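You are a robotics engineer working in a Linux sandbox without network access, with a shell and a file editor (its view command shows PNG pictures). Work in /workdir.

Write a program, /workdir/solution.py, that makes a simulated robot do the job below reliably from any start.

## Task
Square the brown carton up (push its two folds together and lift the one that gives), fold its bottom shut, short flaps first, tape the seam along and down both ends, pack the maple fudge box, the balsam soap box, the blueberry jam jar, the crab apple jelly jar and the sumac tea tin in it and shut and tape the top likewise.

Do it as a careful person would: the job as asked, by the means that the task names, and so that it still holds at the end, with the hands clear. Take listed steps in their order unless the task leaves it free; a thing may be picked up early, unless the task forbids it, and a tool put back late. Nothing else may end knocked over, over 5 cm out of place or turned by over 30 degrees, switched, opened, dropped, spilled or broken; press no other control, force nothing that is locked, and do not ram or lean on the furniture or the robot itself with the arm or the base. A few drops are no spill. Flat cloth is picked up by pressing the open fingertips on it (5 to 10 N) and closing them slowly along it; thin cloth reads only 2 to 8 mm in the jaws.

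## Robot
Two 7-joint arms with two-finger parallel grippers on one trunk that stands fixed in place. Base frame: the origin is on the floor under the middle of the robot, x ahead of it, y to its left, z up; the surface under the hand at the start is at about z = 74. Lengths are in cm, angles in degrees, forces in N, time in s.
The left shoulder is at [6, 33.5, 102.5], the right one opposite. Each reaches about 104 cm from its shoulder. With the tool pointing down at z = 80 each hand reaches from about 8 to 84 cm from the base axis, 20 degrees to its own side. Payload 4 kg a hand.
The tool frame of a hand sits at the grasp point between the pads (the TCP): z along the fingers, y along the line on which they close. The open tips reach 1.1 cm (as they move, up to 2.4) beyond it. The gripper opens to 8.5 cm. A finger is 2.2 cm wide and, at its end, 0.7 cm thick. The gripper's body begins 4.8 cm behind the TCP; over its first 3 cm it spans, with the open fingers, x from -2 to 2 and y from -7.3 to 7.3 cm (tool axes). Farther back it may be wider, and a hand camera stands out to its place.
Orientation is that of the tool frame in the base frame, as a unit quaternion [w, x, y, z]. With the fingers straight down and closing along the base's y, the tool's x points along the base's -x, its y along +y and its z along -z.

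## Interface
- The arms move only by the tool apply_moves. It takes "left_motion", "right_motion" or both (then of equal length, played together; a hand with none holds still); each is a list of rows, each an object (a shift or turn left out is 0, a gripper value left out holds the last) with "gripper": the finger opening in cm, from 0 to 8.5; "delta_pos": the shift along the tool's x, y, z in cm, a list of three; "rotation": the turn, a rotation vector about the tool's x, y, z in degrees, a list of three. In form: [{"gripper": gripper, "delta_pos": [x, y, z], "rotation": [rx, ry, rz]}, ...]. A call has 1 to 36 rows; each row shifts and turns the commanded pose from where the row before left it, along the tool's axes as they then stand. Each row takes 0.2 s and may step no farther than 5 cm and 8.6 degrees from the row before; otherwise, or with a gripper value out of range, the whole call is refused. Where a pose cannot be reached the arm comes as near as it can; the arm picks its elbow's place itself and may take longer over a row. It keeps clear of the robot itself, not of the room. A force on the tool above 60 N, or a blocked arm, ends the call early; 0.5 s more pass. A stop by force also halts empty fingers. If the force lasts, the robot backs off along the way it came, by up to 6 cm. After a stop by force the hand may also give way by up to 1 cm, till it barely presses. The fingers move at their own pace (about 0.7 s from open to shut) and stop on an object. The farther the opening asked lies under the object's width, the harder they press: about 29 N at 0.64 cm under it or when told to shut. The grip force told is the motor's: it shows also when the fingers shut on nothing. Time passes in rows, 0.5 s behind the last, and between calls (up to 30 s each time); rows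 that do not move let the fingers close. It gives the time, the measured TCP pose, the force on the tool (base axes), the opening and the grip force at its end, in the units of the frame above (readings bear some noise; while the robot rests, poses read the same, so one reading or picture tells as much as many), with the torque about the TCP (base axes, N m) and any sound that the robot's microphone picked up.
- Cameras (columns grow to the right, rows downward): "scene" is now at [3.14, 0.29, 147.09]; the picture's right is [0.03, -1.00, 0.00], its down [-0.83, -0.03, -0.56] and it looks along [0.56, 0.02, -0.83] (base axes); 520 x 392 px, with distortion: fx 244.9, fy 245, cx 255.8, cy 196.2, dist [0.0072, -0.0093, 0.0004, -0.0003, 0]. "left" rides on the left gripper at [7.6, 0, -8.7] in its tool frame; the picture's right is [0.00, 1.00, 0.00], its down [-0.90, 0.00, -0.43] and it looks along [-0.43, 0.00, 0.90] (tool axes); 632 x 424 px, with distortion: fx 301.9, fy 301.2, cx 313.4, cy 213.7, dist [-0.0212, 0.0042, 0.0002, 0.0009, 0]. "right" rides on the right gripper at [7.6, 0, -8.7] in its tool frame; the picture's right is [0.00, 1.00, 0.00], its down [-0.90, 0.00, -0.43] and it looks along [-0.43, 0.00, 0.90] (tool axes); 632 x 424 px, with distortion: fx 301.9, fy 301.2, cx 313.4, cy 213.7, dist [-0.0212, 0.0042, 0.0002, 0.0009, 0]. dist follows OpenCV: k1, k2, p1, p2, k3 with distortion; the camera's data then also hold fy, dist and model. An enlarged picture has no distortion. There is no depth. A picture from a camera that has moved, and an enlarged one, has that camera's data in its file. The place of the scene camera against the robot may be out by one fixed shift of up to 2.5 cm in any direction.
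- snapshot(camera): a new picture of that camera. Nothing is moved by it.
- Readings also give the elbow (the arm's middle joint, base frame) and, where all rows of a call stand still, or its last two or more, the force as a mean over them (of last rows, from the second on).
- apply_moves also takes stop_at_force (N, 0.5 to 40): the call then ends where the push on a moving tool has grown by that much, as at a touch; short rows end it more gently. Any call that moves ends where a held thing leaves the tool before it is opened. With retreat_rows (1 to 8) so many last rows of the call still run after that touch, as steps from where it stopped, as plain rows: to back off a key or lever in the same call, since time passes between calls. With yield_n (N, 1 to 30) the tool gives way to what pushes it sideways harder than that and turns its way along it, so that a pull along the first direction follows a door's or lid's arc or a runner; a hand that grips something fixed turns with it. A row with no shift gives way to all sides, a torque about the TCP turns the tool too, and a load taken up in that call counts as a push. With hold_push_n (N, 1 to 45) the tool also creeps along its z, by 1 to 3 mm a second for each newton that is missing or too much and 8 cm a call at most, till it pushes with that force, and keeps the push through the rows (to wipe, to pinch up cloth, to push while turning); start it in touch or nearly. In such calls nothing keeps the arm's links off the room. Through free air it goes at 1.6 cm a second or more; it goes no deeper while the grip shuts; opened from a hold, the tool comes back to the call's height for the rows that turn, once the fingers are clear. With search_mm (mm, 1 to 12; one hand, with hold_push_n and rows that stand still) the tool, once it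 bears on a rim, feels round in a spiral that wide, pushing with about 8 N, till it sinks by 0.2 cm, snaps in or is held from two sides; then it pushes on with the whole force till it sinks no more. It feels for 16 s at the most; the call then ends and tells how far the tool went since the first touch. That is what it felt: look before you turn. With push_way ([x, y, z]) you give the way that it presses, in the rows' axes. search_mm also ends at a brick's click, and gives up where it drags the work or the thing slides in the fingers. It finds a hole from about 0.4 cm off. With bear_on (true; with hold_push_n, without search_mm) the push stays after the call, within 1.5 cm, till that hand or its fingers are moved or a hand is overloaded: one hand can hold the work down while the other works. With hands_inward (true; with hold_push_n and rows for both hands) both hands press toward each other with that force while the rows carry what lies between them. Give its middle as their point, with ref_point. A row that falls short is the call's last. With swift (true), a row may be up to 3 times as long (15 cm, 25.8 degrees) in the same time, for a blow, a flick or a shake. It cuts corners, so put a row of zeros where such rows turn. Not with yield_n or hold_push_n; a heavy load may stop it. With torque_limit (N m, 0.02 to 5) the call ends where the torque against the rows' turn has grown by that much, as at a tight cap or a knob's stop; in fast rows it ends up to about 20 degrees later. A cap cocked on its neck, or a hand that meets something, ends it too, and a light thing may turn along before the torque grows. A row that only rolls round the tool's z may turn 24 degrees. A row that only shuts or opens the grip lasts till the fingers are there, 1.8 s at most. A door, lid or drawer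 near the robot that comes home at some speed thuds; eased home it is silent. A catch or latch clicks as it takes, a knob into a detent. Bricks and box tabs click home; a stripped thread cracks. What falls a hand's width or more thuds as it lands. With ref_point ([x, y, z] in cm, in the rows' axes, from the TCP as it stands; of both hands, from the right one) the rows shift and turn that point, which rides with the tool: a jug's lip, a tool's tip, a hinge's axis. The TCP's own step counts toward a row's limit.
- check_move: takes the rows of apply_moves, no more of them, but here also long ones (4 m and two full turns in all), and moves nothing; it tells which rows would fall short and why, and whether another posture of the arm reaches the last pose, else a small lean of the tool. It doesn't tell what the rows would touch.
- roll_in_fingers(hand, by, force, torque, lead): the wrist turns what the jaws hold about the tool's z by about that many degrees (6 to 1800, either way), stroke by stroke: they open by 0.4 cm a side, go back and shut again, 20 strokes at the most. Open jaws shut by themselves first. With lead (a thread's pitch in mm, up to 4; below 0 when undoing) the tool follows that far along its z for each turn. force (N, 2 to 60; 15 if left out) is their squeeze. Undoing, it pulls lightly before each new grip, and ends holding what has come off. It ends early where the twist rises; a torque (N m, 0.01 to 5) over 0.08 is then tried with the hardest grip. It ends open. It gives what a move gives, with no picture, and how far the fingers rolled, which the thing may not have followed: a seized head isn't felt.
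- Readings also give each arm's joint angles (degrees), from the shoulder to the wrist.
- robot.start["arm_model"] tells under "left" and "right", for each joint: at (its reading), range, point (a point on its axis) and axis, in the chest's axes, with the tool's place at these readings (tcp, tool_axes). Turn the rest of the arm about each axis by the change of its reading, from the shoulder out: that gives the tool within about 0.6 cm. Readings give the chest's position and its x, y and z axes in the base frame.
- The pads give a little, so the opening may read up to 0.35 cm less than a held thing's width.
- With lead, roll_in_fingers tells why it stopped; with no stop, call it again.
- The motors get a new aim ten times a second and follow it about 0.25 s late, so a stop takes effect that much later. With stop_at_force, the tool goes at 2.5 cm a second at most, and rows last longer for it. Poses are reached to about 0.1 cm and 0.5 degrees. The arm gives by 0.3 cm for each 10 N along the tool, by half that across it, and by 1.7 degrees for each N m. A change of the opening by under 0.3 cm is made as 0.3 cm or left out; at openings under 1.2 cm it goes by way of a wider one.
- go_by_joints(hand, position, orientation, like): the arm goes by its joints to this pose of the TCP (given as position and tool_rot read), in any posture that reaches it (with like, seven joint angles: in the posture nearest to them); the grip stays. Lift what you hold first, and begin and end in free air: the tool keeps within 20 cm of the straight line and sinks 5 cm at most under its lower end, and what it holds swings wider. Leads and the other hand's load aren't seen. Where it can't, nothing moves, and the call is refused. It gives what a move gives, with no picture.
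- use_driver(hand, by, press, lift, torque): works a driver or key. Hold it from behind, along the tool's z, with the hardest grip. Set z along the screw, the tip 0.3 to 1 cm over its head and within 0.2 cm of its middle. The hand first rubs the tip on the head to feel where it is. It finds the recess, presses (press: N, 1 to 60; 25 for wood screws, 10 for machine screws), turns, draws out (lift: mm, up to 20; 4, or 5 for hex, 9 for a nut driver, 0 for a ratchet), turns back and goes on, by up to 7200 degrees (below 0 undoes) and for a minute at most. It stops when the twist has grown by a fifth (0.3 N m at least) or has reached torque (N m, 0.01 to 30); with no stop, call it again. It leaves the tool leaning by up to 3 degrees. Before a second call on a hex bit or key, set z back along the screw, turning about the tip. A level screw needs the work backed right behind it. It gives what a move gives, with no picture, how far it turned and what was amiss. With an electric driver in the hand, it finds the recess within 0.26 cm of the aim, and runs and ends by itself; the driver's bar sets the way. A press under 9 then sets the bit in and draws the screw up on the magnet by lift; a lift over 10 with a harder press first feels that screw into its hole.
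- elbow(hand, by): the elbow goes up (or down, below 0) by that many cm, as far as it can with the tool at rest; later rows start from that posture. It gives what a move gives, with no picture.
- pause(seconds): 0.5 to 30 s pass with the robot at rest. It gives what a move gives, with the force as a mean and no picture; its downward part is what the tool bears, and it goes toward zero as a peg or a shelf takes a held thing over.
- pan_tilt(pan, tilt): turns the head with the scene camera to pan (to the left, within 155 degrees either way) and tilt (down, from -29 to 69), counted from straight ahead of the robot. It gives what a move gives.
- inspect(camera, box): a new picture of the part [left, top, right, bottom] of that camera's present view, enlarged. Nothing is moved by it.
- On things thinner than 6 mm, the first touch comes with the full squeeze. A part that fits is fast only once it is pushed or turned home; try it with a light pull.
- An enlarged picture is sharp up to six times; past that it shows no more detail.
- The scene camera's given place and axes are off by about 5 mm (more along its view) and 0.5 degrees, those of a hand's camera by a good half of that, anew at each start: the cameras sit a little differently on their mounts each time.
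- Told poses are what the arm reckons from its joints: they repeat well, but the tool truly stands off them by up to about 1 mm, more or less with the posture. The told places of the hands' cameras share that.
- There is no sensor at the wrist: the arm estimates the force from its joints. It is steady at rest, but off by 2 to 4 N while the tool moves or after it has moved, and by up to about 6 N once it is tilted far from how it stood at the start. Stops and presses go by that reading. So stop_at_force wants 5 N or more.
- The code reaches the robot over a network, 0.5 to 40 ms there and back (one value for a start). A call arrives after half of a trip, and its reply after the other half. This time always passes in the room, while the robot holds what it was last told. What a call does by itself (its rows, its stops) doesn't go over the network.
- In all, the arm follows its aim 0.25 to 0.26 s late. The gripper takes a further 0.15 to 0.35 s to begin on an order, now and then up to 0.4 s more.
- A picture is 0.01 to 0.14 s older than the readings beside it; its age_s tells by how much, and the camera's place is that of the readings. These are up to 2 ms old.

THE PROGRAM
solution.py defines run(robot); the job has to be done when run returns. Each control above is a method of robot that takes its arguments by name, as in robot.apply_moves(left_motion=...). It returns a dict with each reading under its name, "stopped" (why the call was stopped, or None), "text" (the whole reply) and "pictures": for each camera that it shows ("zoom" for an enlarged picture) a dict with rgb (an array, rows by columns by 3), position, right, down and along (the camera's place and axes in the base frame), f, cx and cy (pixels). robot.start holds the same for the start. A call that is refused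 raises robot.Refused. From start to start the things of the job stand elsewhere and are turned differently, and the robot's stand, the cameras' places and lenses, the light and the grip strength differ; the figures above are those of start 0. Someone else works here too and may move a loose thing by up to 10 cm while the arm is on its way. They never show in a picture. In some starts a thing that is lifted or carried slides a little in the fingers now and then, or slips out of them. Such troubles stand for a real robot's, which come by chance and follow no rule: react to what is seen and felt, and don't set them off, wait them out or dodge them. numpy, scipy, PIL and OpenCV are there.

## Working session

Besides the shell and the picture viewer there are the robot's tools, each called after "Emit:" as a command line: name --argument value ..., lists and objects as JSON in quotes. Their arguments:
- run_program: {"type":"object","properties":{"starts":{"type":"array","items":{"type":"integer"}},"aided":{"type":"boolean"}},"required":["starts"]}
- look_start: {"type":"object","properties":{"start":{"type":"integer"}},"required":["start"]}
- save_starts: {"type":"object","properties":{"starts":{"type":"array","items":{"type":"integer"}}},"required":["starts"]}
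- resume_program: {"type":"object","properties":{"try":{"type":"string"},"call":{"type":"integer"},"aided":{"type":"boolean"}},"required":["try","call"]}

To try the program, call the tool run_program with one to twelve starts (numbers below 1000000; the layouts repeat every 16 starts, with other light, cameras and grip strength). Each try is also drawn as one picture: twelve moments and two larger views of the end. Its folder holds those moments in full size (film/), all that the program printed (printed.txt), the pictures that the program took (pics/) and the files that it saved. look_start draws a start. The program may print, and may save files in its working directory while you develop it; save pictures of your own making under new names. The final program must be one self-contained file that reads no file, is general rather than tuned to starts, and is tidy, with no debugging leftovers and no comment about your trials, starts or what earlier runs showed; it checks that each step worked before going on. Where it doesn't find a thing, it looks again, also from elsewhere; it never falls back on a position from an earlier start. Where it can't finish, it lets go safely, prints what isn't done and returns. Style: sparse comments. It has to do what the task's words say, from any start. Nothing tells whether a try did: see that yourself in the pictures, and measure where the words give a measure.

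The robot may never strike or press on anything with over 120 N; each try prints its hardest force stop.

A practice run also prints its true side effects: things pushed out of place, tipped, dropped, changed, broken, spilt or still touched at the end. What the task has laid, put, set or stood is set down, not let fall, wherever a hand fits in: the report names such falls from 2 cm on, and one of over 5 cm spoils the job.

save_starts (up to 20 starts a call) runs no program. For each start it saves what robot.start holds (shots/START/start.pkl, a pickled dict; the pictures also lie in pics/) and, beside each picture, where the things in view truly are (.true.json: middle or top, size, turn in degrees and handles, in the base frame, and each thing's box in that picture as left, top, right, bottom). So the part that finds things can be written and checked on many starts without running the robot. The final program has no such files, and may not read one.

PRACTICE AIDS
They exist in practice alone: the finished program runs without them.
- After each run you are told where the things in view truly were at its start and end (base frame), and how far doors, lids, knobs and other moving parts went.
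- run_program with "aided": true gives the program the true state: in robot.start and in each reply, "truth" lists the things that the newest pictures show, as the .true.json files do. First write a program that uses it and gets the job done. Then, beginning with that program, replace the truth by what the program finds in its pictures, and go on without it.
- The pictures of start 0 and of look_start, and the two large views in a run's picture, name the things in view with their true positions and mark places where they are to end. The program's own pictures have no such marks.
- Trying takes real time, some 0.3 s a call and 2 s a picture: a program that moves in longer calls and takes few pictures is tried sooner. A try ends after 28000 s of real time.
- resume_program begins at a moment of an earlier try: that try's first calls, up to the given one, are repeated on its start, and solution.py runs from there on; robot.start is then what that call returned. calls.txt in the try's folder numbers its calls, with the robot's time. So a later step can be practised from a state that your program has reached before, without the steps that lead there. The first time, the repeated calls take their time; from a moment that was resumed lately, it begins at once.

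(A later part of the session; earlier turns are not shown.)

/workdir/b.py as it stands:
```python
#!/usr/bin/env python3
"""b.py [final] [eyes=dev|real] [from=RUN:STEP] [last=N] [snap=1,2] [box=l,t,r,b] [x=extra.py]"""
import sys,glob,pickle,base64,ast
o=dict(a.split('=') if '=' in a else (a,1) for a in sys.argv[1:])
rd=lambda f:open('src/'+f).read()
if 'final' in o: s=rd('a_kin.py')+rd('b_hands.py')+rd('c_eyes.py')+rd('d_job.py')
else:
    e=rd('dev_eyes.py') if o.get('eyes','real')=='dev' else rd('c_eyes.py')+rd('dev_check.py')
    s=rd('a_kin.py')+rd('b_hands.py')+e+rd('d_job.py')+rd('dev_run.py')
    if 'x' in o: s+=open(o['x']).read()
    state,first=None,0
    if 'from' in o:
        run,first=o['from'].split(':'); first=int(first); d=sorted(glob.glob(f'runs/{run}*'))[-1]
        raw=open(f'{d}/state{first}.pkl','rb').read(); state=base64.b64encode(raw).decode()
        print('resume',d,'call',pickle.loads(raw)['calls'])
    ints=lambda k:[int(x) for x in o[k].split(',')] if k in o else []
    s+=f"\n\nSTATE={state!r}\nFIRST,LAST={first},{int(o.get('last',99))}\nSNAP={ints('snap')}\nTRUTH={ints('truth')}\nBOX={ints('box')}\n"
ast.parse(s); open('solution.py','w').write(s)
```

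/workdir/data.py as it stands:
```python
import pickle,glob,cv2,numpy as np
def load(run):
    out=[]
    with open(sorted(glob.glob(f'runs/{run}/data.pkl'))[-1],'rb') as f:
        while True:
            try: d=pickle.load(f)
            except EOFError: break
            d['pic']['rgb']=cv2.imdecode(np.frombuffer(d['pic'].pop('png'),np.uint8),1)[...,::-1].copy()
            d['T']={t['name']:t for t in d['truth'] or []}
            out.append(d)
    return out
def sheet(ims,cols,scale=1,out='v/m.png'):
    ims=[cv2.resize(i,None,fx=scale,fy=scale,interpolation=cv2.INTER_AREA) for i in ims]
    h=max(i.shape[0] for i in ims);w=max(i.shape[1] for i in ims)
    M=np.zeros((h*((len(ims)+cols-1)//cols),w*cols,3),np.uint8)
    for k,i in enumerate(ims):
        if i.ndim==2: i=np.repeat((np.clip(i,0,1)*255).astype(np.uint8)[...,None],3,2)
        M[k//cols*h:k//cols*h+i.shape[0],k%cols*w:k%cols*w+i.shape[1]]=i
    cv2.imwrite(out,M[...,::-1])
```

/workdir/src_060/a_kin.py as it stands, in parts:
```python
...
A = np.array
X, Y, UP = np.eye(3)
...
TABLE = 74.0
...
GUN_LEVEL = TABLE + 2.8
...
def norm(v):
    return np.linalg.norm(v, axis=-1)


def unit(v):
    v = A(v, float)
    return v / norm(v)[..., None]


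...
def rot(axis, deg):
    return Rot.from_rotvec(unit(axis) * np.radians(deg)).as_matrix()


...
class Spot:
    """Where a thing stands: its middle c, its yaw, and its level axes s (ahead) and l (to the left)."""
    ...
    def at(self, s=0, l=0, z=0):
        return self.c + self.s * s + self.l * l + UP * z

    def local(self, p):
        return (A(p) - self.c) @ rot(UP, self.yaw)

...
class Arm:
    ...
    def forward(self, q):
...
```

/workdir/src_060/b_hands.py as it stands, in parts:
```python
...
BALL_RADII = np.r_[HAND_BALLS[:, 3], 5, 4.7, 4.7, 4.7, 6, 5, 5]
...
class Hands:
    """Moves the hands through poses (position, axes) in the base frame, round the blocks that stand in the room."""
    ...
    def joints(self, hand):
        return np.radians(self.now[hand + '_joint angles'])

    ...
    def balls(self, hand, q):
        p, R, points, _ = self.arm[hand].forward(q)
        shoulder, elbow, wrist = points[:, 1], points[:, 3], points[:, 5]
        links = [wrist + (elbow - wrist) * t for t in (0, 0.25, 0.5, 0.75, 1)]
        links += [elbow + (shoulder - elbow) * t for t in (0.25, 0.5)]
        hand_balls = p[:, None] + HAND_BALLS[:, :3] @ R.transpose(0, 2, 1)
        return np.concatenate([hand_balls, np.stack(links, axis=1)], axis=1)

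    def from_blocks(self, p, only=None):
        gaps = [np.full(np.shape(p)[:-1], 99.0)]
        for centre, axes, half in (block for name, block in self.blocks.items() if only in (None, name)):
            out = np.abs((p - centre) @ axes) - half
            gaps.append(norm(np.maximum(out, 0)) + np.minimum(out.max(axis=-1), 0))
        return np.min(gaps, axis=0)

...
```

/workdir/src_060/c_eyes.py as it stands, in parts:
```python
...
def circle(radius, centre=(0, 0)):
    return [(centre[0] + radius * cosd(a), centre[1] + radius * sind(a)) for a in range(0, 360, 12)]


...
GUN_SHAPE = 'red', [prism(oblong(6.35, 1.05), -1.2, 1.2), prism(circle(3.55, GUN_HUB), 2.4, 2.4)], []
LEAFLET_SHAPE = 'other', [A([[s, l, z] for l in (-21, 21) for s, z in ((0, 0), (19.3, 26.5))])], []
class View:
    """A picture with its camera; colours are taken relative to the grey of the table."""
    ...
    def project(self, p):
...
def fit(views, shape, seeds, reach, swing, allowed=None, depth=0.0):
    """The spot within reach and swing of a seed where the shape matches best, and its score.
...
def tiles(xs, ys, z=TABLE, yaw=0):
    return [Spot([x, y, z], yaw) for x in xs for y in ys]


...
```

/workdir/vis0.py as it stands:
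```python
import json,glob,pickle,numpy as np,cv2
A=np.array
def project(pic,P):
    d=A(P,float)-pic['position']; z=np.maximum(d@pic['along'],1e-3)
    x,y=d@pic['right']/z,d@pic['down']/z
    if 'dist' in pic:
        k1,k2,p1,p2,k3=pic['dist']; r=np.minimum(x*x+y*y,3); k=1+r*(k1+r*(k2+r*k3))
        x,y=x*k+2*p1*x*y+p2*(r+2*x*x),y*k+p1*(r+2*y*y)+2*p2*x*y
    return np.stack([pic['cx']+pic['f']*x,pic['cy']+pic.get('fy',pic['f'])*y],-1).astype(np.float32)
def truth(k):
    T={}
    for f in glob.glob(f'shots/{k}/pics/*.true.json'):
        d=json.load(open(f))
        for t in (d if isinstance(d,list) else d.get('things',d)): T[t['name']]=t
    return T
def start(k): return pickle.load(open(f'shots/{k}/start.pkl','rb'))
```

```bash
cd /workdir; tail -45 runs/061_start89/calls.txt | tr '\n' ';'; echo; ls runs/061_start89/pics | grep png | tail -12 | tr '\n' ' '; echo; tail -12 runs/061_start92/calls.txt | tr '\n' ';'; echo; ls runs/061_start92/pics | grep png | tail -8 | tr '\n' ' '; cat mock.py
```

```text
146 301.3 s go_by_joints;147 305.4 s apply_moves;148 308.5 s apply_moves;149 312.8 s apply_moves;150 317.4 s apply_moves;151 319.0 s apply_moves;152 320.5 s apply_moves;153 321.6 s apply_moves;154 322.7 s apply_moves;155 325.6 s apply_moves;156 330.9 s apply_moves;157 334.6 s apply_moves;158 336.5 s apply_moves;159 338.2 s apply_moves;160 342.9 s apply_moves;161 345.1 s apply_moves;162 346.2 s apply_moves;163 347.1 s apply_moves;164 348.3 s apply_moves;165 350.1 s apply_moves;166 352.8 s apply_moves;167 352.8 s snapshot;168 354.5 s apply_moves;169 357.8 s apply_moves;170 359.3 s apply_moves;171 359.3 s snapshot;172 363.3 s apply_moves;173 367.2 s apply_moves;174 367.2 s snapshot;175 370.1 s apply_moves;176 370.1 s snapshot;177 372.0 s apply_moves;178 373.3 s apply_moves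;179 376.4 s apply_moves;180 376.4 s snapshot;181 380.2 s apply_moves;182 380.2 s snapshot;183 384.7 s apply_moves;184 386.0 s apply_moves;185 387.6 s apply_moves;186 389.6 s apply_moves;187 392.3 s go_by_joints;188 395.0 s go_by_joints;189 397.7 s go_by_joints;190 399.0 s apply_moves;
150_zoom.png 151_zoom.png 162_zoom.png 163_zoom.png 172_zoom.png 173_zoom.png 201_right.png 205_right.png 208_right.png 210_right.png 215_right.png 217_right.png 
161 353.5 s snapshot;162 358.0 s apply_moves;163 359.6 s apply_moves;164 361.5 s apply_moves;165 363.4 s apply_moves;166 363.4 s snapshot;167 363.4 s snapshot;168 370.6 s apply_moves;169 371.7 s apply_moves;170 374.5 s go_by_joints;171 377.3 s go_by_joints;172 380.0 s go_by_joints;
154_zoom.png 182_right.png 187_right.png 190_right.png 191_right.png 193_right.png 199_scene.png 200_right.png import sys,time,copy,vis0,traceback
src=''.join(open('src/'+f).read() for f in ('a_kin.py','b_hands.py','c_eyes.py','d_job.py'))
exec(compile(src,'all.py','exec')); open('all.py','w').write(src)
EDGE=[32.5,18,32.5,18,23,33,27.5,23,18,18,32.5,22.5,22.5,18,18,28]
FOOT={0:(85,-20,0),2:(85,-10,0),5:(78,-15,0),6:(73,-15,0),10:(83,-25,0),15:(77,-10,0)}
import json,os
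LAY=json.load(open('layouts.json')) if os.path.exists('layouts.json') else {}
class Refused(Exception): pass
class Mock:
    Refused=Refused
    def __init__(s,k):
        s.k=k; s.start=vis0.start(k); s.arm={h:Arm(s.start,h) for h in HANDS}
        s.q={h:np.radians([s.start[h+'_joint angles']]) for h in HANDS}
        s.cmd={h:tuple(x[0] for x in s.arm[h].forward(s.q[h])[:2]) for h in HANDS}
        s.gap={h:8.5 for h in HANDS}; s.calls=0; s.shut={h:0 for h in HANDS}; s.rows=0; s.swings=0; s.log={}; s.worst={}; s.stage=''; s.job=None
    def reply(s,**kw):
        r={'stopped':None,'heard':'rip snap',**kw}
        for h in HANDS:
            x,y,z,w=Rot.from_matrix(s.cmd[h][1]).as_quat()
            r.update({h+'_position':s.cmd[h][0].tolist(),h+'_tool_rot':[w,x,y,z],h+'_force':[0,0,0],h+'_torque':[0,0,0],h+'_finger_gap':s.gap[h]+0.2,h+'_grip_force':20*s.shut[h],h+'_joint angles':np.degrees(s.q[h][0]).tolist()})
        s.calls+=1
        return r
    def note(s,key,v):
        d=s.log.setdefault(s.stage,{}); d[key]=min(d.get(key,99),v)
    def watch(s):
        H=s.job.hands; B={h:H.balls(h,s.q[h])[0] for h in HANDS}
        G=norm(B['left'][:,None]-B['right'])-BALL_RADII-BALL_RADII[:,None]
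        s.note('hands',min(G[:10].min(),G[:,:10].min())); G[:10]=99; G[:,:10]=99; s.note('arms',G.min())
        if G.min()<s.log[s.stage].get('arms',99)+1e-9: s.worst[s.stage]=(np.unravel_index(G.argmin(),G.shape),[f.lineno for f in traceback.extract_stack() if f.name in ('shut','tape','lock','square','attempt','pack')][-1:],{h:np.degrees(s.q[h][0]).round().astype(int).tolist() for h in HANDS})
        for h in HANDS:
            b=B[h]
            s.note('post',min((np.hypot(norm(b[:-2,:2]-f),np.maximum(b[:-2,2]-t,0))-r-BALL_RADII[:-2]).min() for f,t,r in POSTS))
            s.note('low',(b[5:,2]-BALL_RADII[5:]).min()-74)
            s.note('room',np.degrees(np.minimum(s.q[h]-s.arm[h].low,s.arm[h].high-s.q[h])).min())
            rm=np.degrees(np.minimum(s.q[h]-s.arm[h].low,s.arm[h].high-s.q[h]))[0]
            if rm.min()<=s.log[s.stage]['room']: s.worst[s.stage+'room']=(h,int(rm.argmin())+1,s.cmd[h][0].round().tolist(),s.cmd[h][1][:,2].round(1).tolist(),[f.name for f in traceback.extract_stack()][2:-3][-4:])
            s.note('-strain',-s.arm[h].strain(s.q[h])[0])
            if 'leaflet' in H.blocks:
                c,ax,hf=H.blocks['leaflet']; s.note('leaf',(norm(np.maximum(np.abs((b-c)@ax)-hf,0))-BALL_RADII).min())
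    def apply_moves(s,left_motion=None,right_motion=None,**kw):
        M={h:m for h,m in (('left',left_motion),('right',right_motion)) if m}
        n=len(next(iter(M.values()))); assert n<=36
        for i in range(n):
            for h,m in M.items():
                r=m[i]; p,R=s.cmd[h]
                assert norm(A(r['delta_pos']))<=5 and norm(A(r['rotation']))<=8.6
                s.cmd[h]=p+R@r['delta_pos'],R@Rot.from_rotvec(np.radians(r['rotation'])).as_matrix()
                if 'gripper' in r: s.shut[h]=r['gripper']<s.gap[h]
                s.gap[h]=r.get('gripper',s.gap[h])
                s.q[h],ok=s.arm[h].solve(s.cmd[h],s.q[h],12)
                if not ok[0]:
                    print('   SHORT',s.stage,h,s.cmd[h][0].round(1),s.cmd[h][1][:,2].round(2),np.degrees(s.q[h][0]).round())
                    return s.reply(**{h+' hand out of reach':1})
            s.rows+=1
            if i%2==0 or i==n-1: s.watch()
        return s.reply()
    def go_by_joints(s,hand,position,orientation,like):
        w,x,y,z=orientation; s.cmd[hand]=A(position),Rot.from_quat([x,y,z,w]).as_matrix()
        s.q[hand],ok=s.arm[hand].solve(s.cmd[hand],np.radians([like]),20); assert ok[0]
        s.swings+=1
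        return s.reply()
class Eyes(Eyes):
    def __init__(s,robot,hands):
        super().__init__(robot,hands); s.k=robot.k; T=s.T=vis0.truth(s.k); s.T.update(LAY.get(str(s.k),{}))
        c=T['brown carton']; y0=c['yaw']+90
        front=Spot(at_height(c['centre'],TABLE),y0); s.F=Spot(front.at(l=-8.5),y0)
        if 'red tape gun' in T: g=Spot(at_height(T['red tape gun']['centre'],GUN_LEVEL),T['red tape gun']['yaw'])
        else: g=Spot(at_height(front.c+[3,-42,0],GUN_LEVEL),y0+5)
        s.G=Spot(g.at(-8.5,-2.0),g.yaw)
    def face(s,p): pass
    def from_hand(s,h): pass
    def sure(s,f,l=0): return f[0] if f else s.F
    def flat_from_above(s,depth=0): return s.F
    def leaflet(s):
        T=s.T
        if 'carton leaflet' in T: L=Spot(at_height(T['carton leaflet']['centre'],TABLE),T['carton leaflet']['yaw']+90); return Spot(L.at(-8.9),L.yaw)
        return Spot([*FOOT[s.k][:2],TABLE],0)
    def borders(s,th): return Spot([EDGE[s.k],0,TABLE],0),Spot([0,LEFT[s.k],TABLE],-90)
    def goods(s,g): return g if g is not GOODS else {n:Spot(at_height(s.T[n]['centre'],TABLE),s.T[n]['yaw']) for n in GOODS}
    def good(s,n,g): return g[n]
    def flat(s,p): return p
    def gun(s,p): return p
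    def gun_from_above(s): return s.G
    def carton(s,p,*a,**k): return p,1
    def taped(s,box):
        peek = box.at(HALF_LONG + 3, 0, 3.5), leaning(box.s, 0)
        s.hands.travel('right', [shifted(peek, UP * 5), peek], gap=8.5); s.hands.go(right=peek); s.hands.back_off('right'); return True
    def gun_in_hand(s): return np.zeros(4)
    def between_fingers(s,*a): pass
    def in_carton(s,*a): pass
def fit(*a,**k): return None
LEFT=[47,36,58,58,42,52,58,52,42,52,42,58,42,42,42,45]
class MJ(Job):
    def expect(s,ok,t,k=Trouble):
        if 'reach' in t or 'free place' in t or 'tape does' in t or 'packed' in t: Job.expect(s,ok,t)
    def shift_flat(s,by): s.eyes.F=Spot(s.flat.at(l=by),s.flat.yaw); s.moved.append('flat+%.1f'%by); Job.shift_flat(s,by)
    def feel_wall(s,pose_at,sign): s.hands.go(right=pose_at(0)); return 0
    def set_aside(s,n):
        a=s.goods[n].c; Job.set_aside(s,n); s.moved.append('%s%s>%s'%(n[:4],a[:2].round().astype(int).tolist(),s.goods[n].c[:2].round().astype(int).tolist()))
def why(H,hand,poses):
    for n in range(1,len(poses)+1):
        if not len(H.rate(hand,poses[:n])[0]):
            return '%s pose %d/%d %s z%s x%s alone:%d'%(hand,n,len(poses),poses[n-1][0].round(1),poses[n-1][1][:,2].round(2),poses[n-1][1][:,0].round(2),len(H.rate(hand,poses[n-1:n])[0]))
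    return hand+' reachable; cost %.1f'%H.cost(hand,poses)
def best(s,options):
    try: return Job.best(s,options)
    except Trouble:
        for o in options[:6]: print('      ',*[why(s.hands,h,o[h]) for h in HANDS if h in o])
        raise
MJ.best=best
_travel=Hands.travel
def travel(s,hand,poses,gap=None):
    try: return _travel(s,hand,poses,gap)
    except Trouble:
        print('      ',why(s,hand,poses),'clear',s.clearance(hand,s.rate(hand,poses)[0][:4]).round(1) if len(s.rate(hand,poses)[0]) else '',s.clearance(hand,s.joints(hand)[None])); raise
Hands.travel=travel
if __name__=='__main__':
  for k in map(int,sys.argv[1:]):
    r=Mock(k); j=r.job=MJ(r); j.moved=[]; t0=time.time(); res='ok'
    for name,step in j.steps():
        r.stage=name
        try: step()
        except Trouble as t: res='FAIL %s: %s'%(name,t); break
    print(k,res,'work',j.work.c[:2].round(1),round(j.work.yaw),'calls',r.calls,'rows',r.rows,'swings',r.swings,'T~%d'%(r.rows*0.2+r.swings*4.5+(r.calls-r.swings)*0.6),'cpu %.0f'%(time.time()-t0),*j.moved)
    lim={'hands':-2.5,'arms':1,'post':3,'low':6,'-strain':-99,'room':5,'leaf':2}
    for st,d in r.log.items():
        bad={a:round(float(v),1) for a,v in d.items() if v<lim[a]}
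        if bad: print('    ',st,bad,r.worst[st+'room'] if 'room' in bad else '',*([[int(i) for i in r.worst[st][0]],r.worst[st][1],r.worst[st][2]] if 'arms' in bad and os.environ.get('V') else []))
```

View /workdir/runs/061_start89/film.png

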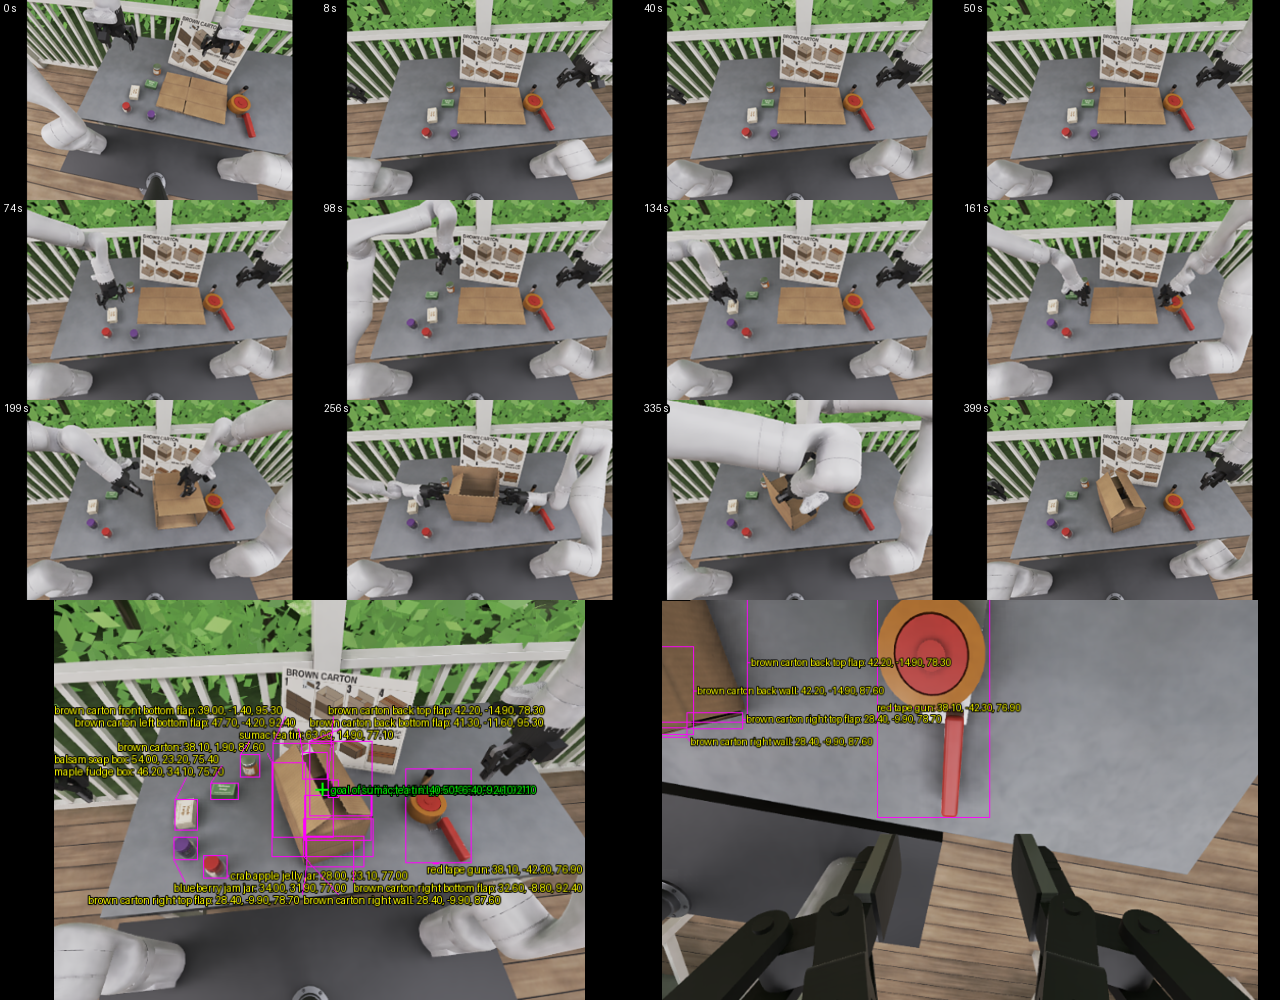

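```bash
cd /workdir && python3 - <<'E'
import cv2,json,numpy as np
from data import sheet
ims=[]
for r,names in (('061_start89',['173_zoom','205_right','208_right','210_right','215_right','217_right']),('061_start92',['187_right','190_right','191_right','193_right','199_scene','200_right'])):
    for n in names:
        f=f'runs/{r}/pics/{n}'
        im=cv2.resize(cv2.imread(f+'.png')[...,::-1],(420,282),interpolation=cv2.INTER_AREA).copy()
        j=json.load(open(f+'.json')); print(r,n,np.round(j['position'],1),np.round(j['along'],2))
        cv2.putText(im,r[-2:]+' '+n,(2,12),0,0.45,(255,255,0),1); ims.append(im)
sheet(ims,3)
E
tail -32 runs/061_start92/calls.txt | tr '\n' ';'
```

```text
061_start89 173_zoom [  2.9  -0.7 146.9] [ 0.54 -0.05 -0.84]
061_start89 205_right [ 41.8 -43.3  85.7] [-0.42 -0.06 -0.91]
061_start89 208_right [ 53.2 -25.9 106.8] [-0.08  0.9   0.43]
061_start89 210_right [ 63.4  -1.6 105.6] [-0.43  0.79  0.43]
061_start89 215_right [ 53.2 -26.1 106.9] [-0.08  0.9   0.43]
061_start89 217_right [ 33.6 -61.6  92.4] [ 0.26  0.93 -0.26]
061_start92 187_right [ 51.4 -45.9  85.6] [-0.43 -0.03 -0.9 ]
061_start92 190_right [ 52.9 -25.5 106.8] [-0.08  0.9   0.43]
061_start92 191_right [ 52.9 -25.5 106.8] [-0.08  0.9   0.43]
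061_start92 193_right [ 45.1 -59.9  95.8] [ 0.05  0.87 -0.5 ]
061_start92 199_scene [  2.9  -0.7 146.9] [ 0.54 -0.05 -0.84]
061_start92 200_right [ 41.7 -44.3 111.6] [-0.43 -0.05 -0.9 ]
141 315.1 s apply_moves;142 317.1 s apply_moves;143 318.8 s apply_moves;144 323.6 s apply_moves;145 325.3 s apply_moves;146 326.1 s apply_moves;147 327.3 s apply_moves;148 329.2 s apply_moves;149 330.9 s apply_moves;150 333.6 s apply_moves;151 333.6 s snapshot;152 336.1 s apply_moves;153 339.4 s apply_moves;154 341.7 s apply_moves;155 341.7 s snapshot;156 345.7 s apply_moves;157 349.6 s apply_moves;158 349.6 s snapshot;159 349.9 s snapshot;160 353.4 s apply_moves;161 353.5 s snapshot;162 358.0 s apply_moves;163 359.6 s apply_moves;164 361.5 s apply_moves;165 363.4 s apply_moves;166 363.4 s snapshot;167 363.4 s snapshot;168 370.6 s apply_moves;169 371.7 s apply_moves;170 374.5 s go_by_joints;171 377.3 s go_by_joints;172 380.0 s go_by_joints;
```

View /workdir/v/m.png

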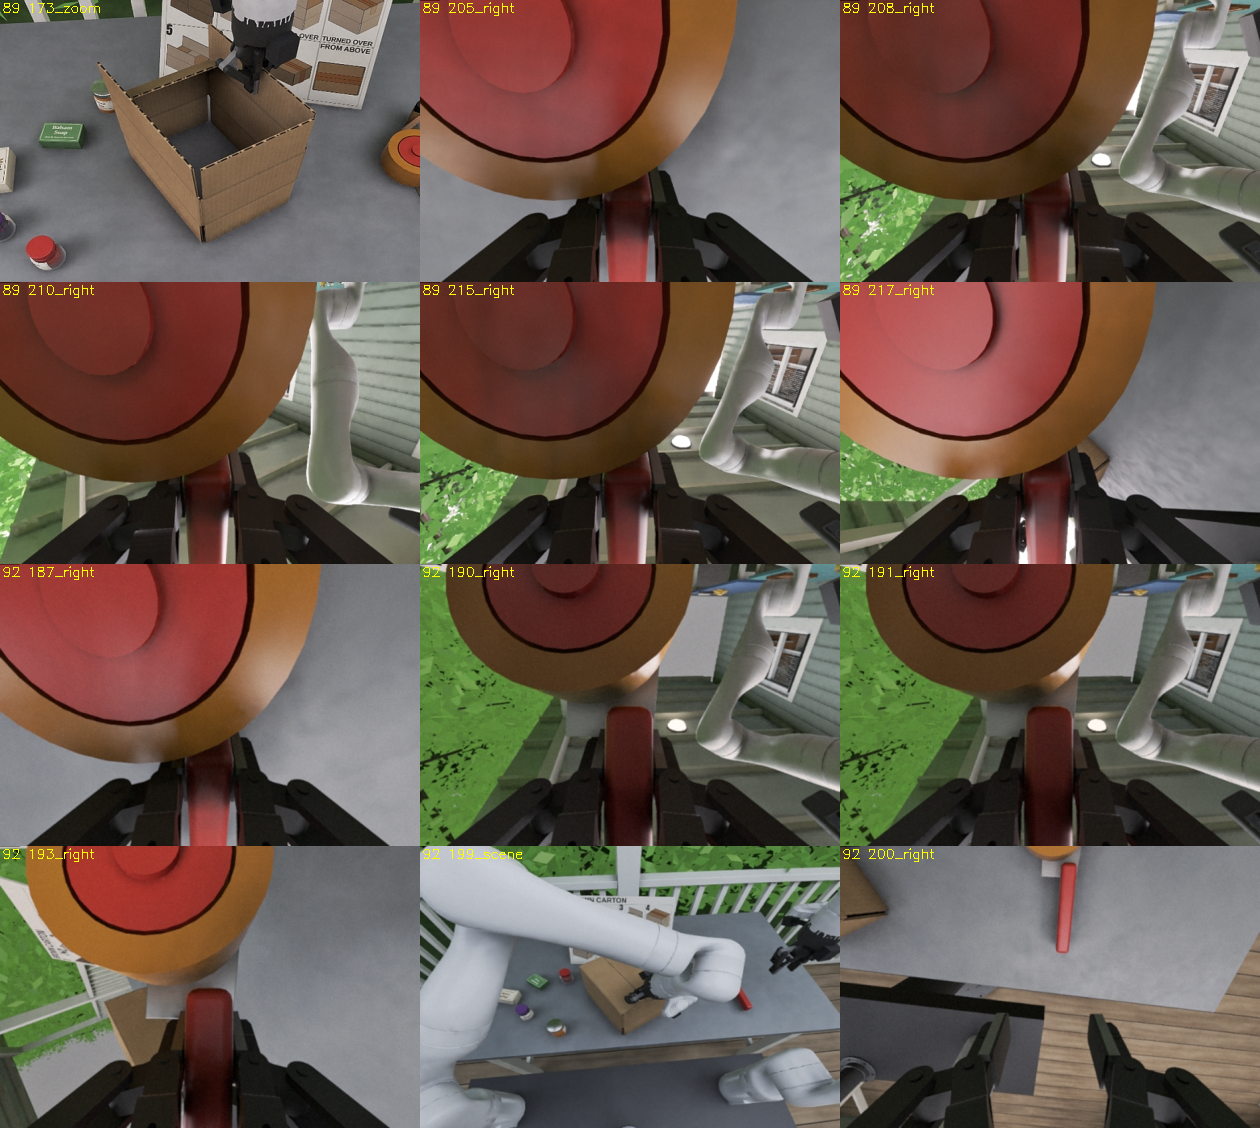

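```bash
cd /workdir && ls runs/061_start89/pics | grep png | head -22 | tr '\n' ' '; cat > fp.py <<'E'
from vt import *
import json,glob
def pic(run,name):
    f=glob.glob(f'runs/{run}/pics/{name}.png')[0]; j=json.load(open(f[:-4]+'.json'))
    j={k:(A(v) if isinstance(v,list) else v) for k,v in j.items()}; j['rgb']=cv2.imread(f)[...,::-1].copy(); return j
E
python3 - <<'E'
from fp import *
print(json.load(open('runs/061_start89/pics/000_scene.json')))
L=Spot([71.6,-18,TABLE],-106+90); L=Spot(L.at(-9.65),L.yaw); print('true foot',L.c,L.yaw)
for f in sorted(glob.glob('runs/061_start89/pics/0[0-3]*scene.png')):
    n=f.split('/')[-1][:-4]; v=View(pic('061_start89',n))
    s,sc=fit([v],LEAFLET_SHAPE,tiles(range(58,95,12),range(-40,21,12)),6,25); print(n,s.c.round(1),round(s.yaw,1),round(sc,2))
vs=[View(pic('061_start92','199_scene')),View(pic('061_start92','200_right'))]
seeds=tiles(range(16,81,10),range(-84,-10,10),GUN_LEVEL)
s,sc=fit(vs,GUN_SHAPE,seeds,5,180); print('gun',s.c.round(1),s.yaw,sc)
g=Spot([48,-44.5,GUN_LEVEL],4); g=Spot(g.at(-8.9,-1.67),4); print(g.c,[ (fit([v],GUN_SHAPE,[g],2,5)[1],fit([v],GUN_SHAPE,[s],2,5)[1]) for v in vs])
E
```

```text
000_left.png 000_right.png 000_scene.png 006_scene.png 007_scene.png 008_scene.png 009_zoom.png 014_left.png 017_left.png 021_right.png 024_right.png 026_scene.png 027_zoom.png 028_scene.png 029_scene.png 030_right.png 031_zoom.png 033_scene.png 034_left.png 036_left.png 053_left.png 068_left.png {'position': [1.93, 1.42, 146.1], 'right': [0.1847, -0.9828, 0.0], 'down': [-0.8728, -0.164, -0.4598], 'along': [0.4519, 0.0849, -0.888], 'f': 256.5, 'cx': 255.8, 'cy': 196.2, 'fy': 256.6, 'dist': [0.0072, -0.0093, 0.0004, -0.0003, 0], 'model': 'radial', 'age_s': 0.045}
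true foot [ 62.32382463 -15.34009952  74.        ] -16.0
000_scene [ 64.1 -13.5  74. ] -15.7 0.54
006_scene [ 64.7 -13.6  74. ] -17.0 0.56
007_scene [ 64.6 -13.6  74. ] -16.8 0.57
008_scene [ 64.6 -13.6  74. ] -16.8 0.56
026_scene [ 64.5 -13.6  74. ] -16.4 0.57
028_scene [ 64.7 -13.7  74. ] -17.1 0.56
029_scene [ 64.6 -13.6  74. ] -16.9 0.56
033_scene [ 64.7 -13.7  74. ] -17.2 0.55
gun [ 39.  -47.2  76.8] -176.17742539514393 0.6678649
[ 39.23817326 -46.78676458  76.8       ] [(np.float32(0.32266673), np.float32(0.32136518)), (np.float32(0.41190043), np.float32(0.42037088))]
```

```bash
cd /workdir && cat > x_blk.py <<'E'


def run(robot):
    s = robot.start
    print({k: v for k, v in s.items() if k not in ('pictures', 'truth', 'text', 'arm_model')})
    pickle.dump({k: v for k, v in s.items() if k != 'pictures'}, open('start.pkl', 'wb'))
    robot.pan_tilt(pan=-22, tilt=40)
    r = robot.snapshot(camera='scene')
    r = robot.inspect(camera='scene', box=[170, 120, 420, 310])
    print([(t['name'], t.get('centre'), t.get('yaw'), t.get('size')) for t in r['truth'] if 'leaf' in t['name'] or t['name'] == 'brown carton' or 'wall' in t['name']])
E
./b.py eyes=real x=x_blk.py
```

```text
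(no output)
```

Emit:
resume_program --try "061_start89" --call 177 --aided true

```text
start 89: the program ran to its end; ended at 373 s after 3 calls; force stops 0; side effects: gift carton back bottom is still touched; gift carton front bottom is still touched; gift tape gun is still touched; gift carton leaflet is still touched; picture: runs/062_start89/film.png
truly, at the start (base frame, cm): brown carton middle [45.2, -6.0, 74.2], turned -97.0 degrees; maple fudge box middle [39.0, 21.6, 75.7], turned -175.0 degrees; brown carton inside top [40.7, -5.4, 82.8], turned -97.0 degrees; balsam soap box middle [46.8, 12.6, 75.4], turned -97.0 degrees; blueberry jam jar middle [25.6, 8.4, 77.0], turned 78.0 degrees; crab apple jelly jar middle [28.0, 23.1, 77.0], turned -141.0 degrees; sumac tea tin middle [58.6, 10.9, 77.1], turned -121.0 degrees; brown carton back top flap middle [52.5, -23.9, 75.2], turned to 0.0 degrees (shut 90.0, open 0.0); carton leaflet middle [71.6, -18.0, 87.3], turned -106.0 degrees; brown carton back wall middle [43.2, -22.8, 75.2], turned to 178.0 degrees (shut 90.0, open 0.0); brown carton front top flap middle [54.5, -7.1, 74.2], turned to 0.0 degrees (shut 90.0, open 0.0); brown carton left top flap middle [54.5, -3.5, 74.9], turned to 0.0 degrees (shut 90.0, open 0.0); brown carton left wall middle [45.6, -2.5, 74.9], turned to 2.0 degrees (shut 90.0, open 0.0); brown carton back bottom flap middle [33.9, -21.7, 75.2], turned to 0.0 degrees (shut 90.0, open 0.0); brown carton front bottom flap middle [35.8, -4.9, 74.2], turned to 0.0 degrees (shut 90.0, open 0.0); brown carton left bottom flap middle [36.6, -1.4, 74.9], turned to 0.0 degrees (shut 90.0, open 0.0)
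truly, at the end (base frame, cm): brown carton middle [38.1, 4.3, 87.6], turned -150.0 degrees; maple fudge box middle [46.2, 34.1, 75.7], turned -176.0 degrees; brown carton inside top [42.5, -3.2, 92.1], turned -150.0 degrees; balsam soap box middle [54.0, 23.2, 75.4], turned -97.0 degrees; blueberry jam jar middle [34.0, 31.9, 77.0], turned 78.0 degrees; crab apple jelly jar middle [28.0, 23.1, 77.0], turned -141.0 degrees; sumac tea tin middle [63.0, 14.9, 77.1], turned -121.0 degrees; brown carton right bottom flap middle [35.4, -7.4, 92.3], turned to 90.0 degrees (shut 90.0, open 0.0); red tape gun middle [60.5, 7.0, 101.4], turned -167.0 degrees; brown carton right wall middle [31.6, -9.4, 87.6], turned to 87.7 degrees (shut 90.0, open 0.0); brown carton back bottom flap middle [44.1, -7.3, 93.0], turned to 85.8 degrees (shut 90.0, open 0.0); brown carton front bottom flap middle [40.3, 0.6, 92.9], turned to 87.3 degrees (shut 90.0, open 0.0); brown carton back wall middle [46.2, -11.0, 87.6], turned to 92.3 degrees (shut 90.0, open 0.0); brown carton left bottom flap middle [48.9, 0.7, 92.3], turned to 90.0 degrees (shut 90.0, open 0.0); brown carton right top flap middle [31.6, -9.4, 78.7], turned to -0.0 degrees (shut 90.0, open 0.0); brown carton left wall middle [52.7, 2.7, 87.6], turned to 87.7 degrees (shut 90.0, open 0.0)
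truly, parts that move: brown carton back top flap turns from 90 (shut) to 0 (open) degrees: 0 at the start, -0.2 to 1.5 on the way, 1.2 at the end; brown carton back wall turns from 90 (shut) to 0 (open) degrees: 178 at the start, 89.2 to 178 on the way, 92.3 at the end; brown carton front top flap turns from 90 (shut) to 0 (open) degrees: 0 at the start, 0 to 1.1 on the way, 0.4 at the end; brown carton left top flap turns from 90 (shut) to 0 (open) degrees: 0 at the start, 0 to 0 on the way, 0 at the end; brown carton left wall turns from 90 (shut) to 0 (open) degrees: 2 at the start, 2 to 90.8 on the way, 87.7 at the end; brown carton back bottom flap turns from 90 (shut) to 0 (open) degrees: 0 at the start, -0.1 to 90.3 on the way, 85.8 at the end; brown carton front bottom flap turns from 90 (shut) to 0 (open) degrees: 0 at the start, -2.4 to 90.3 on the way, 87.3 at the end; brown carton left bottom flap turns from 90 (shut) to 0 (open) degrees: 0 at the start, 0 to 136.3 on the way, 90 at the end
{'stopped': 'stopped in row 5 (right hand): the arm was blocked (forearm on something outside); the commanded pose is now the measured one', 'time_s': 372.0, 'left_position': [34.91, -7.96, 94.97], 'left_tool_rot': [0.256, -0.252, 0.932, 0.056], 'left_force': [0.3, 2.2, 5.2], 'left_torque': [-0.27, -0.12, -0.23], 'left_finger_gap': 7.16, 'left_grip_force': 1.7, 'left_joint angles': [46.4, 42.2, -46.4, 85.4, 56.4, 85.8, 45.3], 'left_elbow': [25.81, 13.29, 134.0], 'right_position': [59.08, 6.21, 105.48], 'right_tool_rot': [0.346, -0.605, 0.362, 0.619], 'right_force': [1.8, 1.3, -3.8], 'right_torque': [-0.3, 0.34, 0.26], 'right_finger_gap': 2.2, 'right_grip_force': 31.6, 'right_joint angles': [-1.5, 78.4, -50.6, 36.6, -38.9, 93.2, -79.6], 'right_elbow': [47.11, -34.79, 111.39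], "right joints allow a turn about the tool's z of": [100.0, -270.0], 'the right forearm leant on something, up to 18 N': '', 'chest position': [-0.01, 0.01, 102.48], 'chest axes': [[1.0, 0.0, 0.0001], [0.0, 1.0, -0.0001], [-0.0001, 0.0001, 1.0]], 'head pan, tilt': [-5.0, 56.9], 'stops so far': 1, 'stopped in row 5 (right hand)': 'the arm was blocked (forearm on something outside); the commanded pose is now the measured one'}
[('brown carton', [38.1, 4.3, 87.6], -150.0, [24.0, 10.1, 0.4]), ('brown carton right wall', [31.6, -9.4, 87.6], None, None), ('brown carton back wall', [46.2, -11.0, 87.6], None, None), ('brown carton left wall', [52.7, 2.7, 87.6], None, None)]
```

```bash
cd /workdir && ls runs/062_start89/pics | grep png; python3 - <<'E'
import pickle,cv2
from data import sheet
import glob
exec(''.join(open('src/'+f).read() for f in ('a_kin.py','b_hands.py')))
s=pickle.load(open('runs/062_start89/start.pkl','rb'))
class R: start=s
H=Hands(R)
L=Spot([71.6,-18,TABLE],-16); L=Spot(L.at(-9.65),L.yaw)
axes=rot(UP,L.yaw)@rot(Y,36); H.blocks['leaflet']=L.at(-0.7)+axes[:,2]*16.4,axes,A([0.5,21,16.4])
q=H.joints('right')[None]; b=H.balls('right',q)[0]
print((H.from_blocks(b)-BALL_RADII).round(1)); p,R_,pts,ax=H.arm['right'].forward(q); print(pts[0].round(1),ax[0].round(2),p,R_[0].round(2))
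ims=[cv2.imread(f)[...,::-1] for f in sorted(glob.glob('runs/062_start89/pics/*.png')) if 'scene' in f or 'zoom' in f][-2:]
sheet(ims,2)
E
```

```text
217_scene.png
218_zoom.png
[23.1 25.  20.4 21.6 16.3 14.2 11.8 11.1  8.7 19.2  9.2  5.5  1.8  7.5
 12.9 18.3 22.5 30.5 37.5]
[[  6.  -33.   89.6]
 [  6.  -33.5 102.5]
 [ 26.6 -34.7 106.7]
 [ 47.1 -34.8 111.4]
 [ 65.2 -25.3 107.6]
 [ 74.5 -20.7 105.4]
 [ 66.1  -6.1 105.5]] [[-0.    0.    1.  ]
 [ 0.03  1.   -0.  ]
 [-0.98  0.03 -0.2 ]
 [-0.14  0.64  0.76]
 [-0.87 -0.44  0.21]
 [ 0.18  0.1   0.98]
 [ 0.5  -0.87 -0.01]] [[ 59.08141371   6.19337426 105.53680091]] [[-0.03 -0.87 -0.5 ]
 [-0.01 -0.5   0.87]
 [-1.    0.03  0.01]]
```

View /workdir/v/m.png

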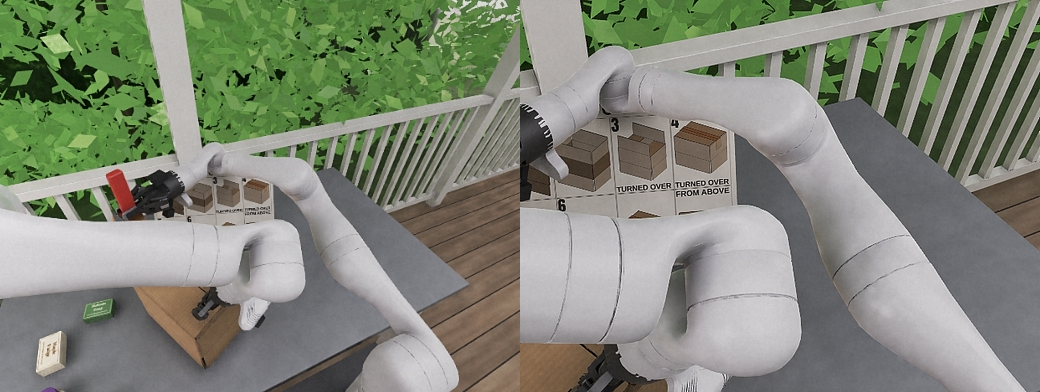

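```bash
cd /workdir && python3 - <<'E'
from fp import *
L=Spot([71.6,-18,TABLE],-16); L=Spot(L.at(-9.65),L.yaw)
ims=[]
for n in ['000_left','000_right','008_scene','014_left','017_left','021_right','024_right','030_right']:
    p=pic('061_start89',n); v=View(p); im=p['rgb']
    print(n,p['position'],p['along'])
    P=A([L.at(s,l,z) for t in np.linspace(0,1,30) for s,l,z in ((0,-21+42*t,0),(19.3,-21+42*t,26.5),(19.3*t,-21,26.5*t),(19.3*t,21,26.5*t))])
    P=P[((P-v.position)@v.axes)[:,2]>3]
    if len(P):
      for q in v.project(P): cv2.circle(im,(int(q[0]),int(q[1])),2,(255,0,255),-1)
    ims.append(cv2.resize(im,(474,318)))
sheet(ims,3)
for d in load('058_start73')[:3]: print(d['T'].get('carton leaflet'))
E
```

```text
000_left [ 32.45  22.58 118.28] [ 4.315e-01 -6.000e-04 -9.021e-01]
000_right [ 43.97 -17.33 110.14] [ 4.299e-01 -4.000e-04 -9.029e-01]
008_scene [  2.92  -0.74 146.91] [ 0.5433 -0.0475 -0.8382]
014_left [ 36.78   1.16 109.42] [ 0.3911 -0.3519 -0.8504]
017_left [ 57.75  -0.91 109.51] [-0.4562 -0.262  -0.8504]
021_right [ 35.11 -15.   111.5 ] [ 0.4379  0.0326 -0.8985]
024_right [ 56.18 -17.01 111.48] [-0.4223  0.1204 -0.8985]
030_right [ 41.48 -46.1  111.83] [-0.4255  0.0623 -0.9028]
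None
None
None
```

View /workdir/v/m.png

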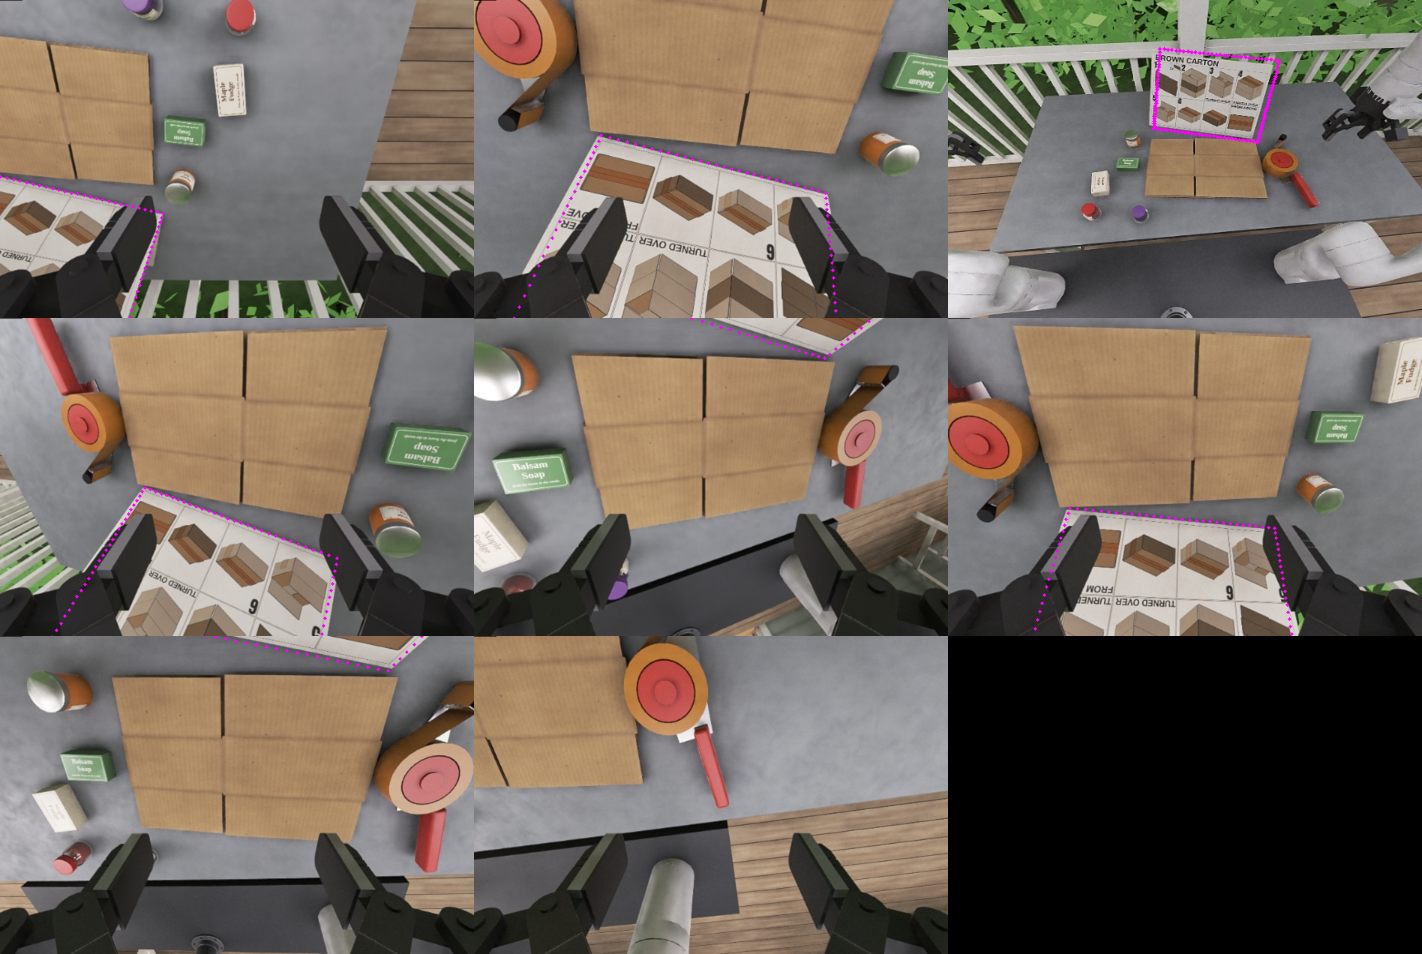

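```bash
cd /workdir && python3 - <<'E'
from fp import *
L=Spot([71.6,-18,TABLE],-16); L=Spot(L.at(-9.65),L.yaw)
P={n:pic('061_start89',n) for n in ['000_right','014_left','021_right','000_left']}
sift=cv2.SIFT_create()
def rays(p,px):
    K=A([[p['f'],0,p['cx']],[0,p.get('fy',p['f']),p['cy']],[0,0,1]]); u=cv2.undistortPoints(px[:,None].astype(np.float32),K,A(p.get('dist',np.zeros(5)),float))[:,0]
    return unit(np.c_[u,np.ones(len(u))]@A([p['right'],p['down'],p['along']]))
F={n:sift.detectAndCompute(cv2.resize(cv2.cvtColor(p['rgb'],cv2.COLOR_RGB2GRAY),None,fx=2,fy=2),None) for n,p in P.items()}
for a,b in (('000_right','014_left'),('021_right','014_left'),('000_right','021_right')):
    m=[x for x,y in cv2.BFMatcher().knnMatch(F[a][1],F[b][1],k=2) if x.distance<0.75*y.distance]
    ra=rays(P[a],A([F[a][0][x.queryIdx].pt for x in m])/2-0.25); rb=rays(P[b],A([F[b][0][x.trainIdx].pt for x in m])/2-0.25)
    pts=[]
    for u,v in zip(ra,rb):
        t,res,*_=np.linalg.lstsq(np.c_[u,-v],P[b]['position']-P[a]['position'],rcond=None)
        q1,q2=P[a]['position']+u*t[0],P[b]['position']+v*t[1]
        if norm(q1-q2)<1 and t.min()>10: pts.append(L.local((q1+q2)/2))
    pts=A(pts); on=pts[(pts[:,0]>0.3)&(np.abs(pts[:,1])<21)]; off=pts[pts[:,0]<-2]
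    print(a,b,len(on),'table z',np.median(off[:,2]).round(2) if len(off) else None)
    c=np.linalg.lstsq(np.c_[np.ones(len(on)),on[:,2],on[:,1]],on[:,0],rcond=None)[0]; print(' s=',c.round(3),'lean',np.degrees(np.arctan(c[1])).round(1),'zmax',on[:,2].max().round(1))
E
python3 - <<'E'
import glob,json
for f in sorted(glob.glob('/workdir/shots/9/*.true.json')+glob.glob('/workdir/shots/9/pics/*scene.true.json'))[:1]:
    for t in json.load(open(f)):
        if 'leaf' in t['name']: print(t)
E
```

```text
000_right 014_left 75 table z 2.5
 s= [ 7.502 -0.014  0.043] lean -0.8 zmax 17.8
021_right 014_left 99 table z 1.93
 s= [ 2.896  0.338 -0.037] lean 18.7 zmax 17.7
000_right 021_right 91 table z 3.21
 s= [-0.499  0.598 -0.003] lean 30.9 zmax 15.9Traceback (most recent call last):
  File "<stdin>", line 4, in <module>
TypeError: string indices must be integers, not 'str'
```

```bash
cd /workdir && python3 - <<'E'
from fp import *
import vis0
print(vis0.truth(9).get('carton leaflet'))
L=Spot([71.6,-18,TABLE],-16); L=Spot(L.at(-9.65),L.yaw)
ims=[]
for n in ['000_right','014_left','021_right','000_left']:
    p=pic('061_start89',n); v=View(p); im=p['rgb']
    for lean,col in ((36,(255,0,255)),(28,(0,0,255)),(20,(0,160,0))):
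      P=A([L.at(np.tan(np.radians(lean))*26.5*t,l,26.5*t) for t in np.linspace(0,1,40) for l in (-21,21)])
      P=P[((P-v.position)@v.axes)[:,2]>3]
      for q in v.project(P): cv2.circle(im,(int(q[0]),int(q[1])),2,col,-1)
    ims.append(im[130:])
sheet(ims,2)
E
```

```text
{'name': 'carton leaflet', 'centre': [71.6, -18.0, 87.3], 'size': [42.0, 19.3, 26.5], 'yaw': -106.0, 'tilt': 0, 'foot_top_z': [74.0, 100.5], 'box': [-9, 232, 171, 430]}
```

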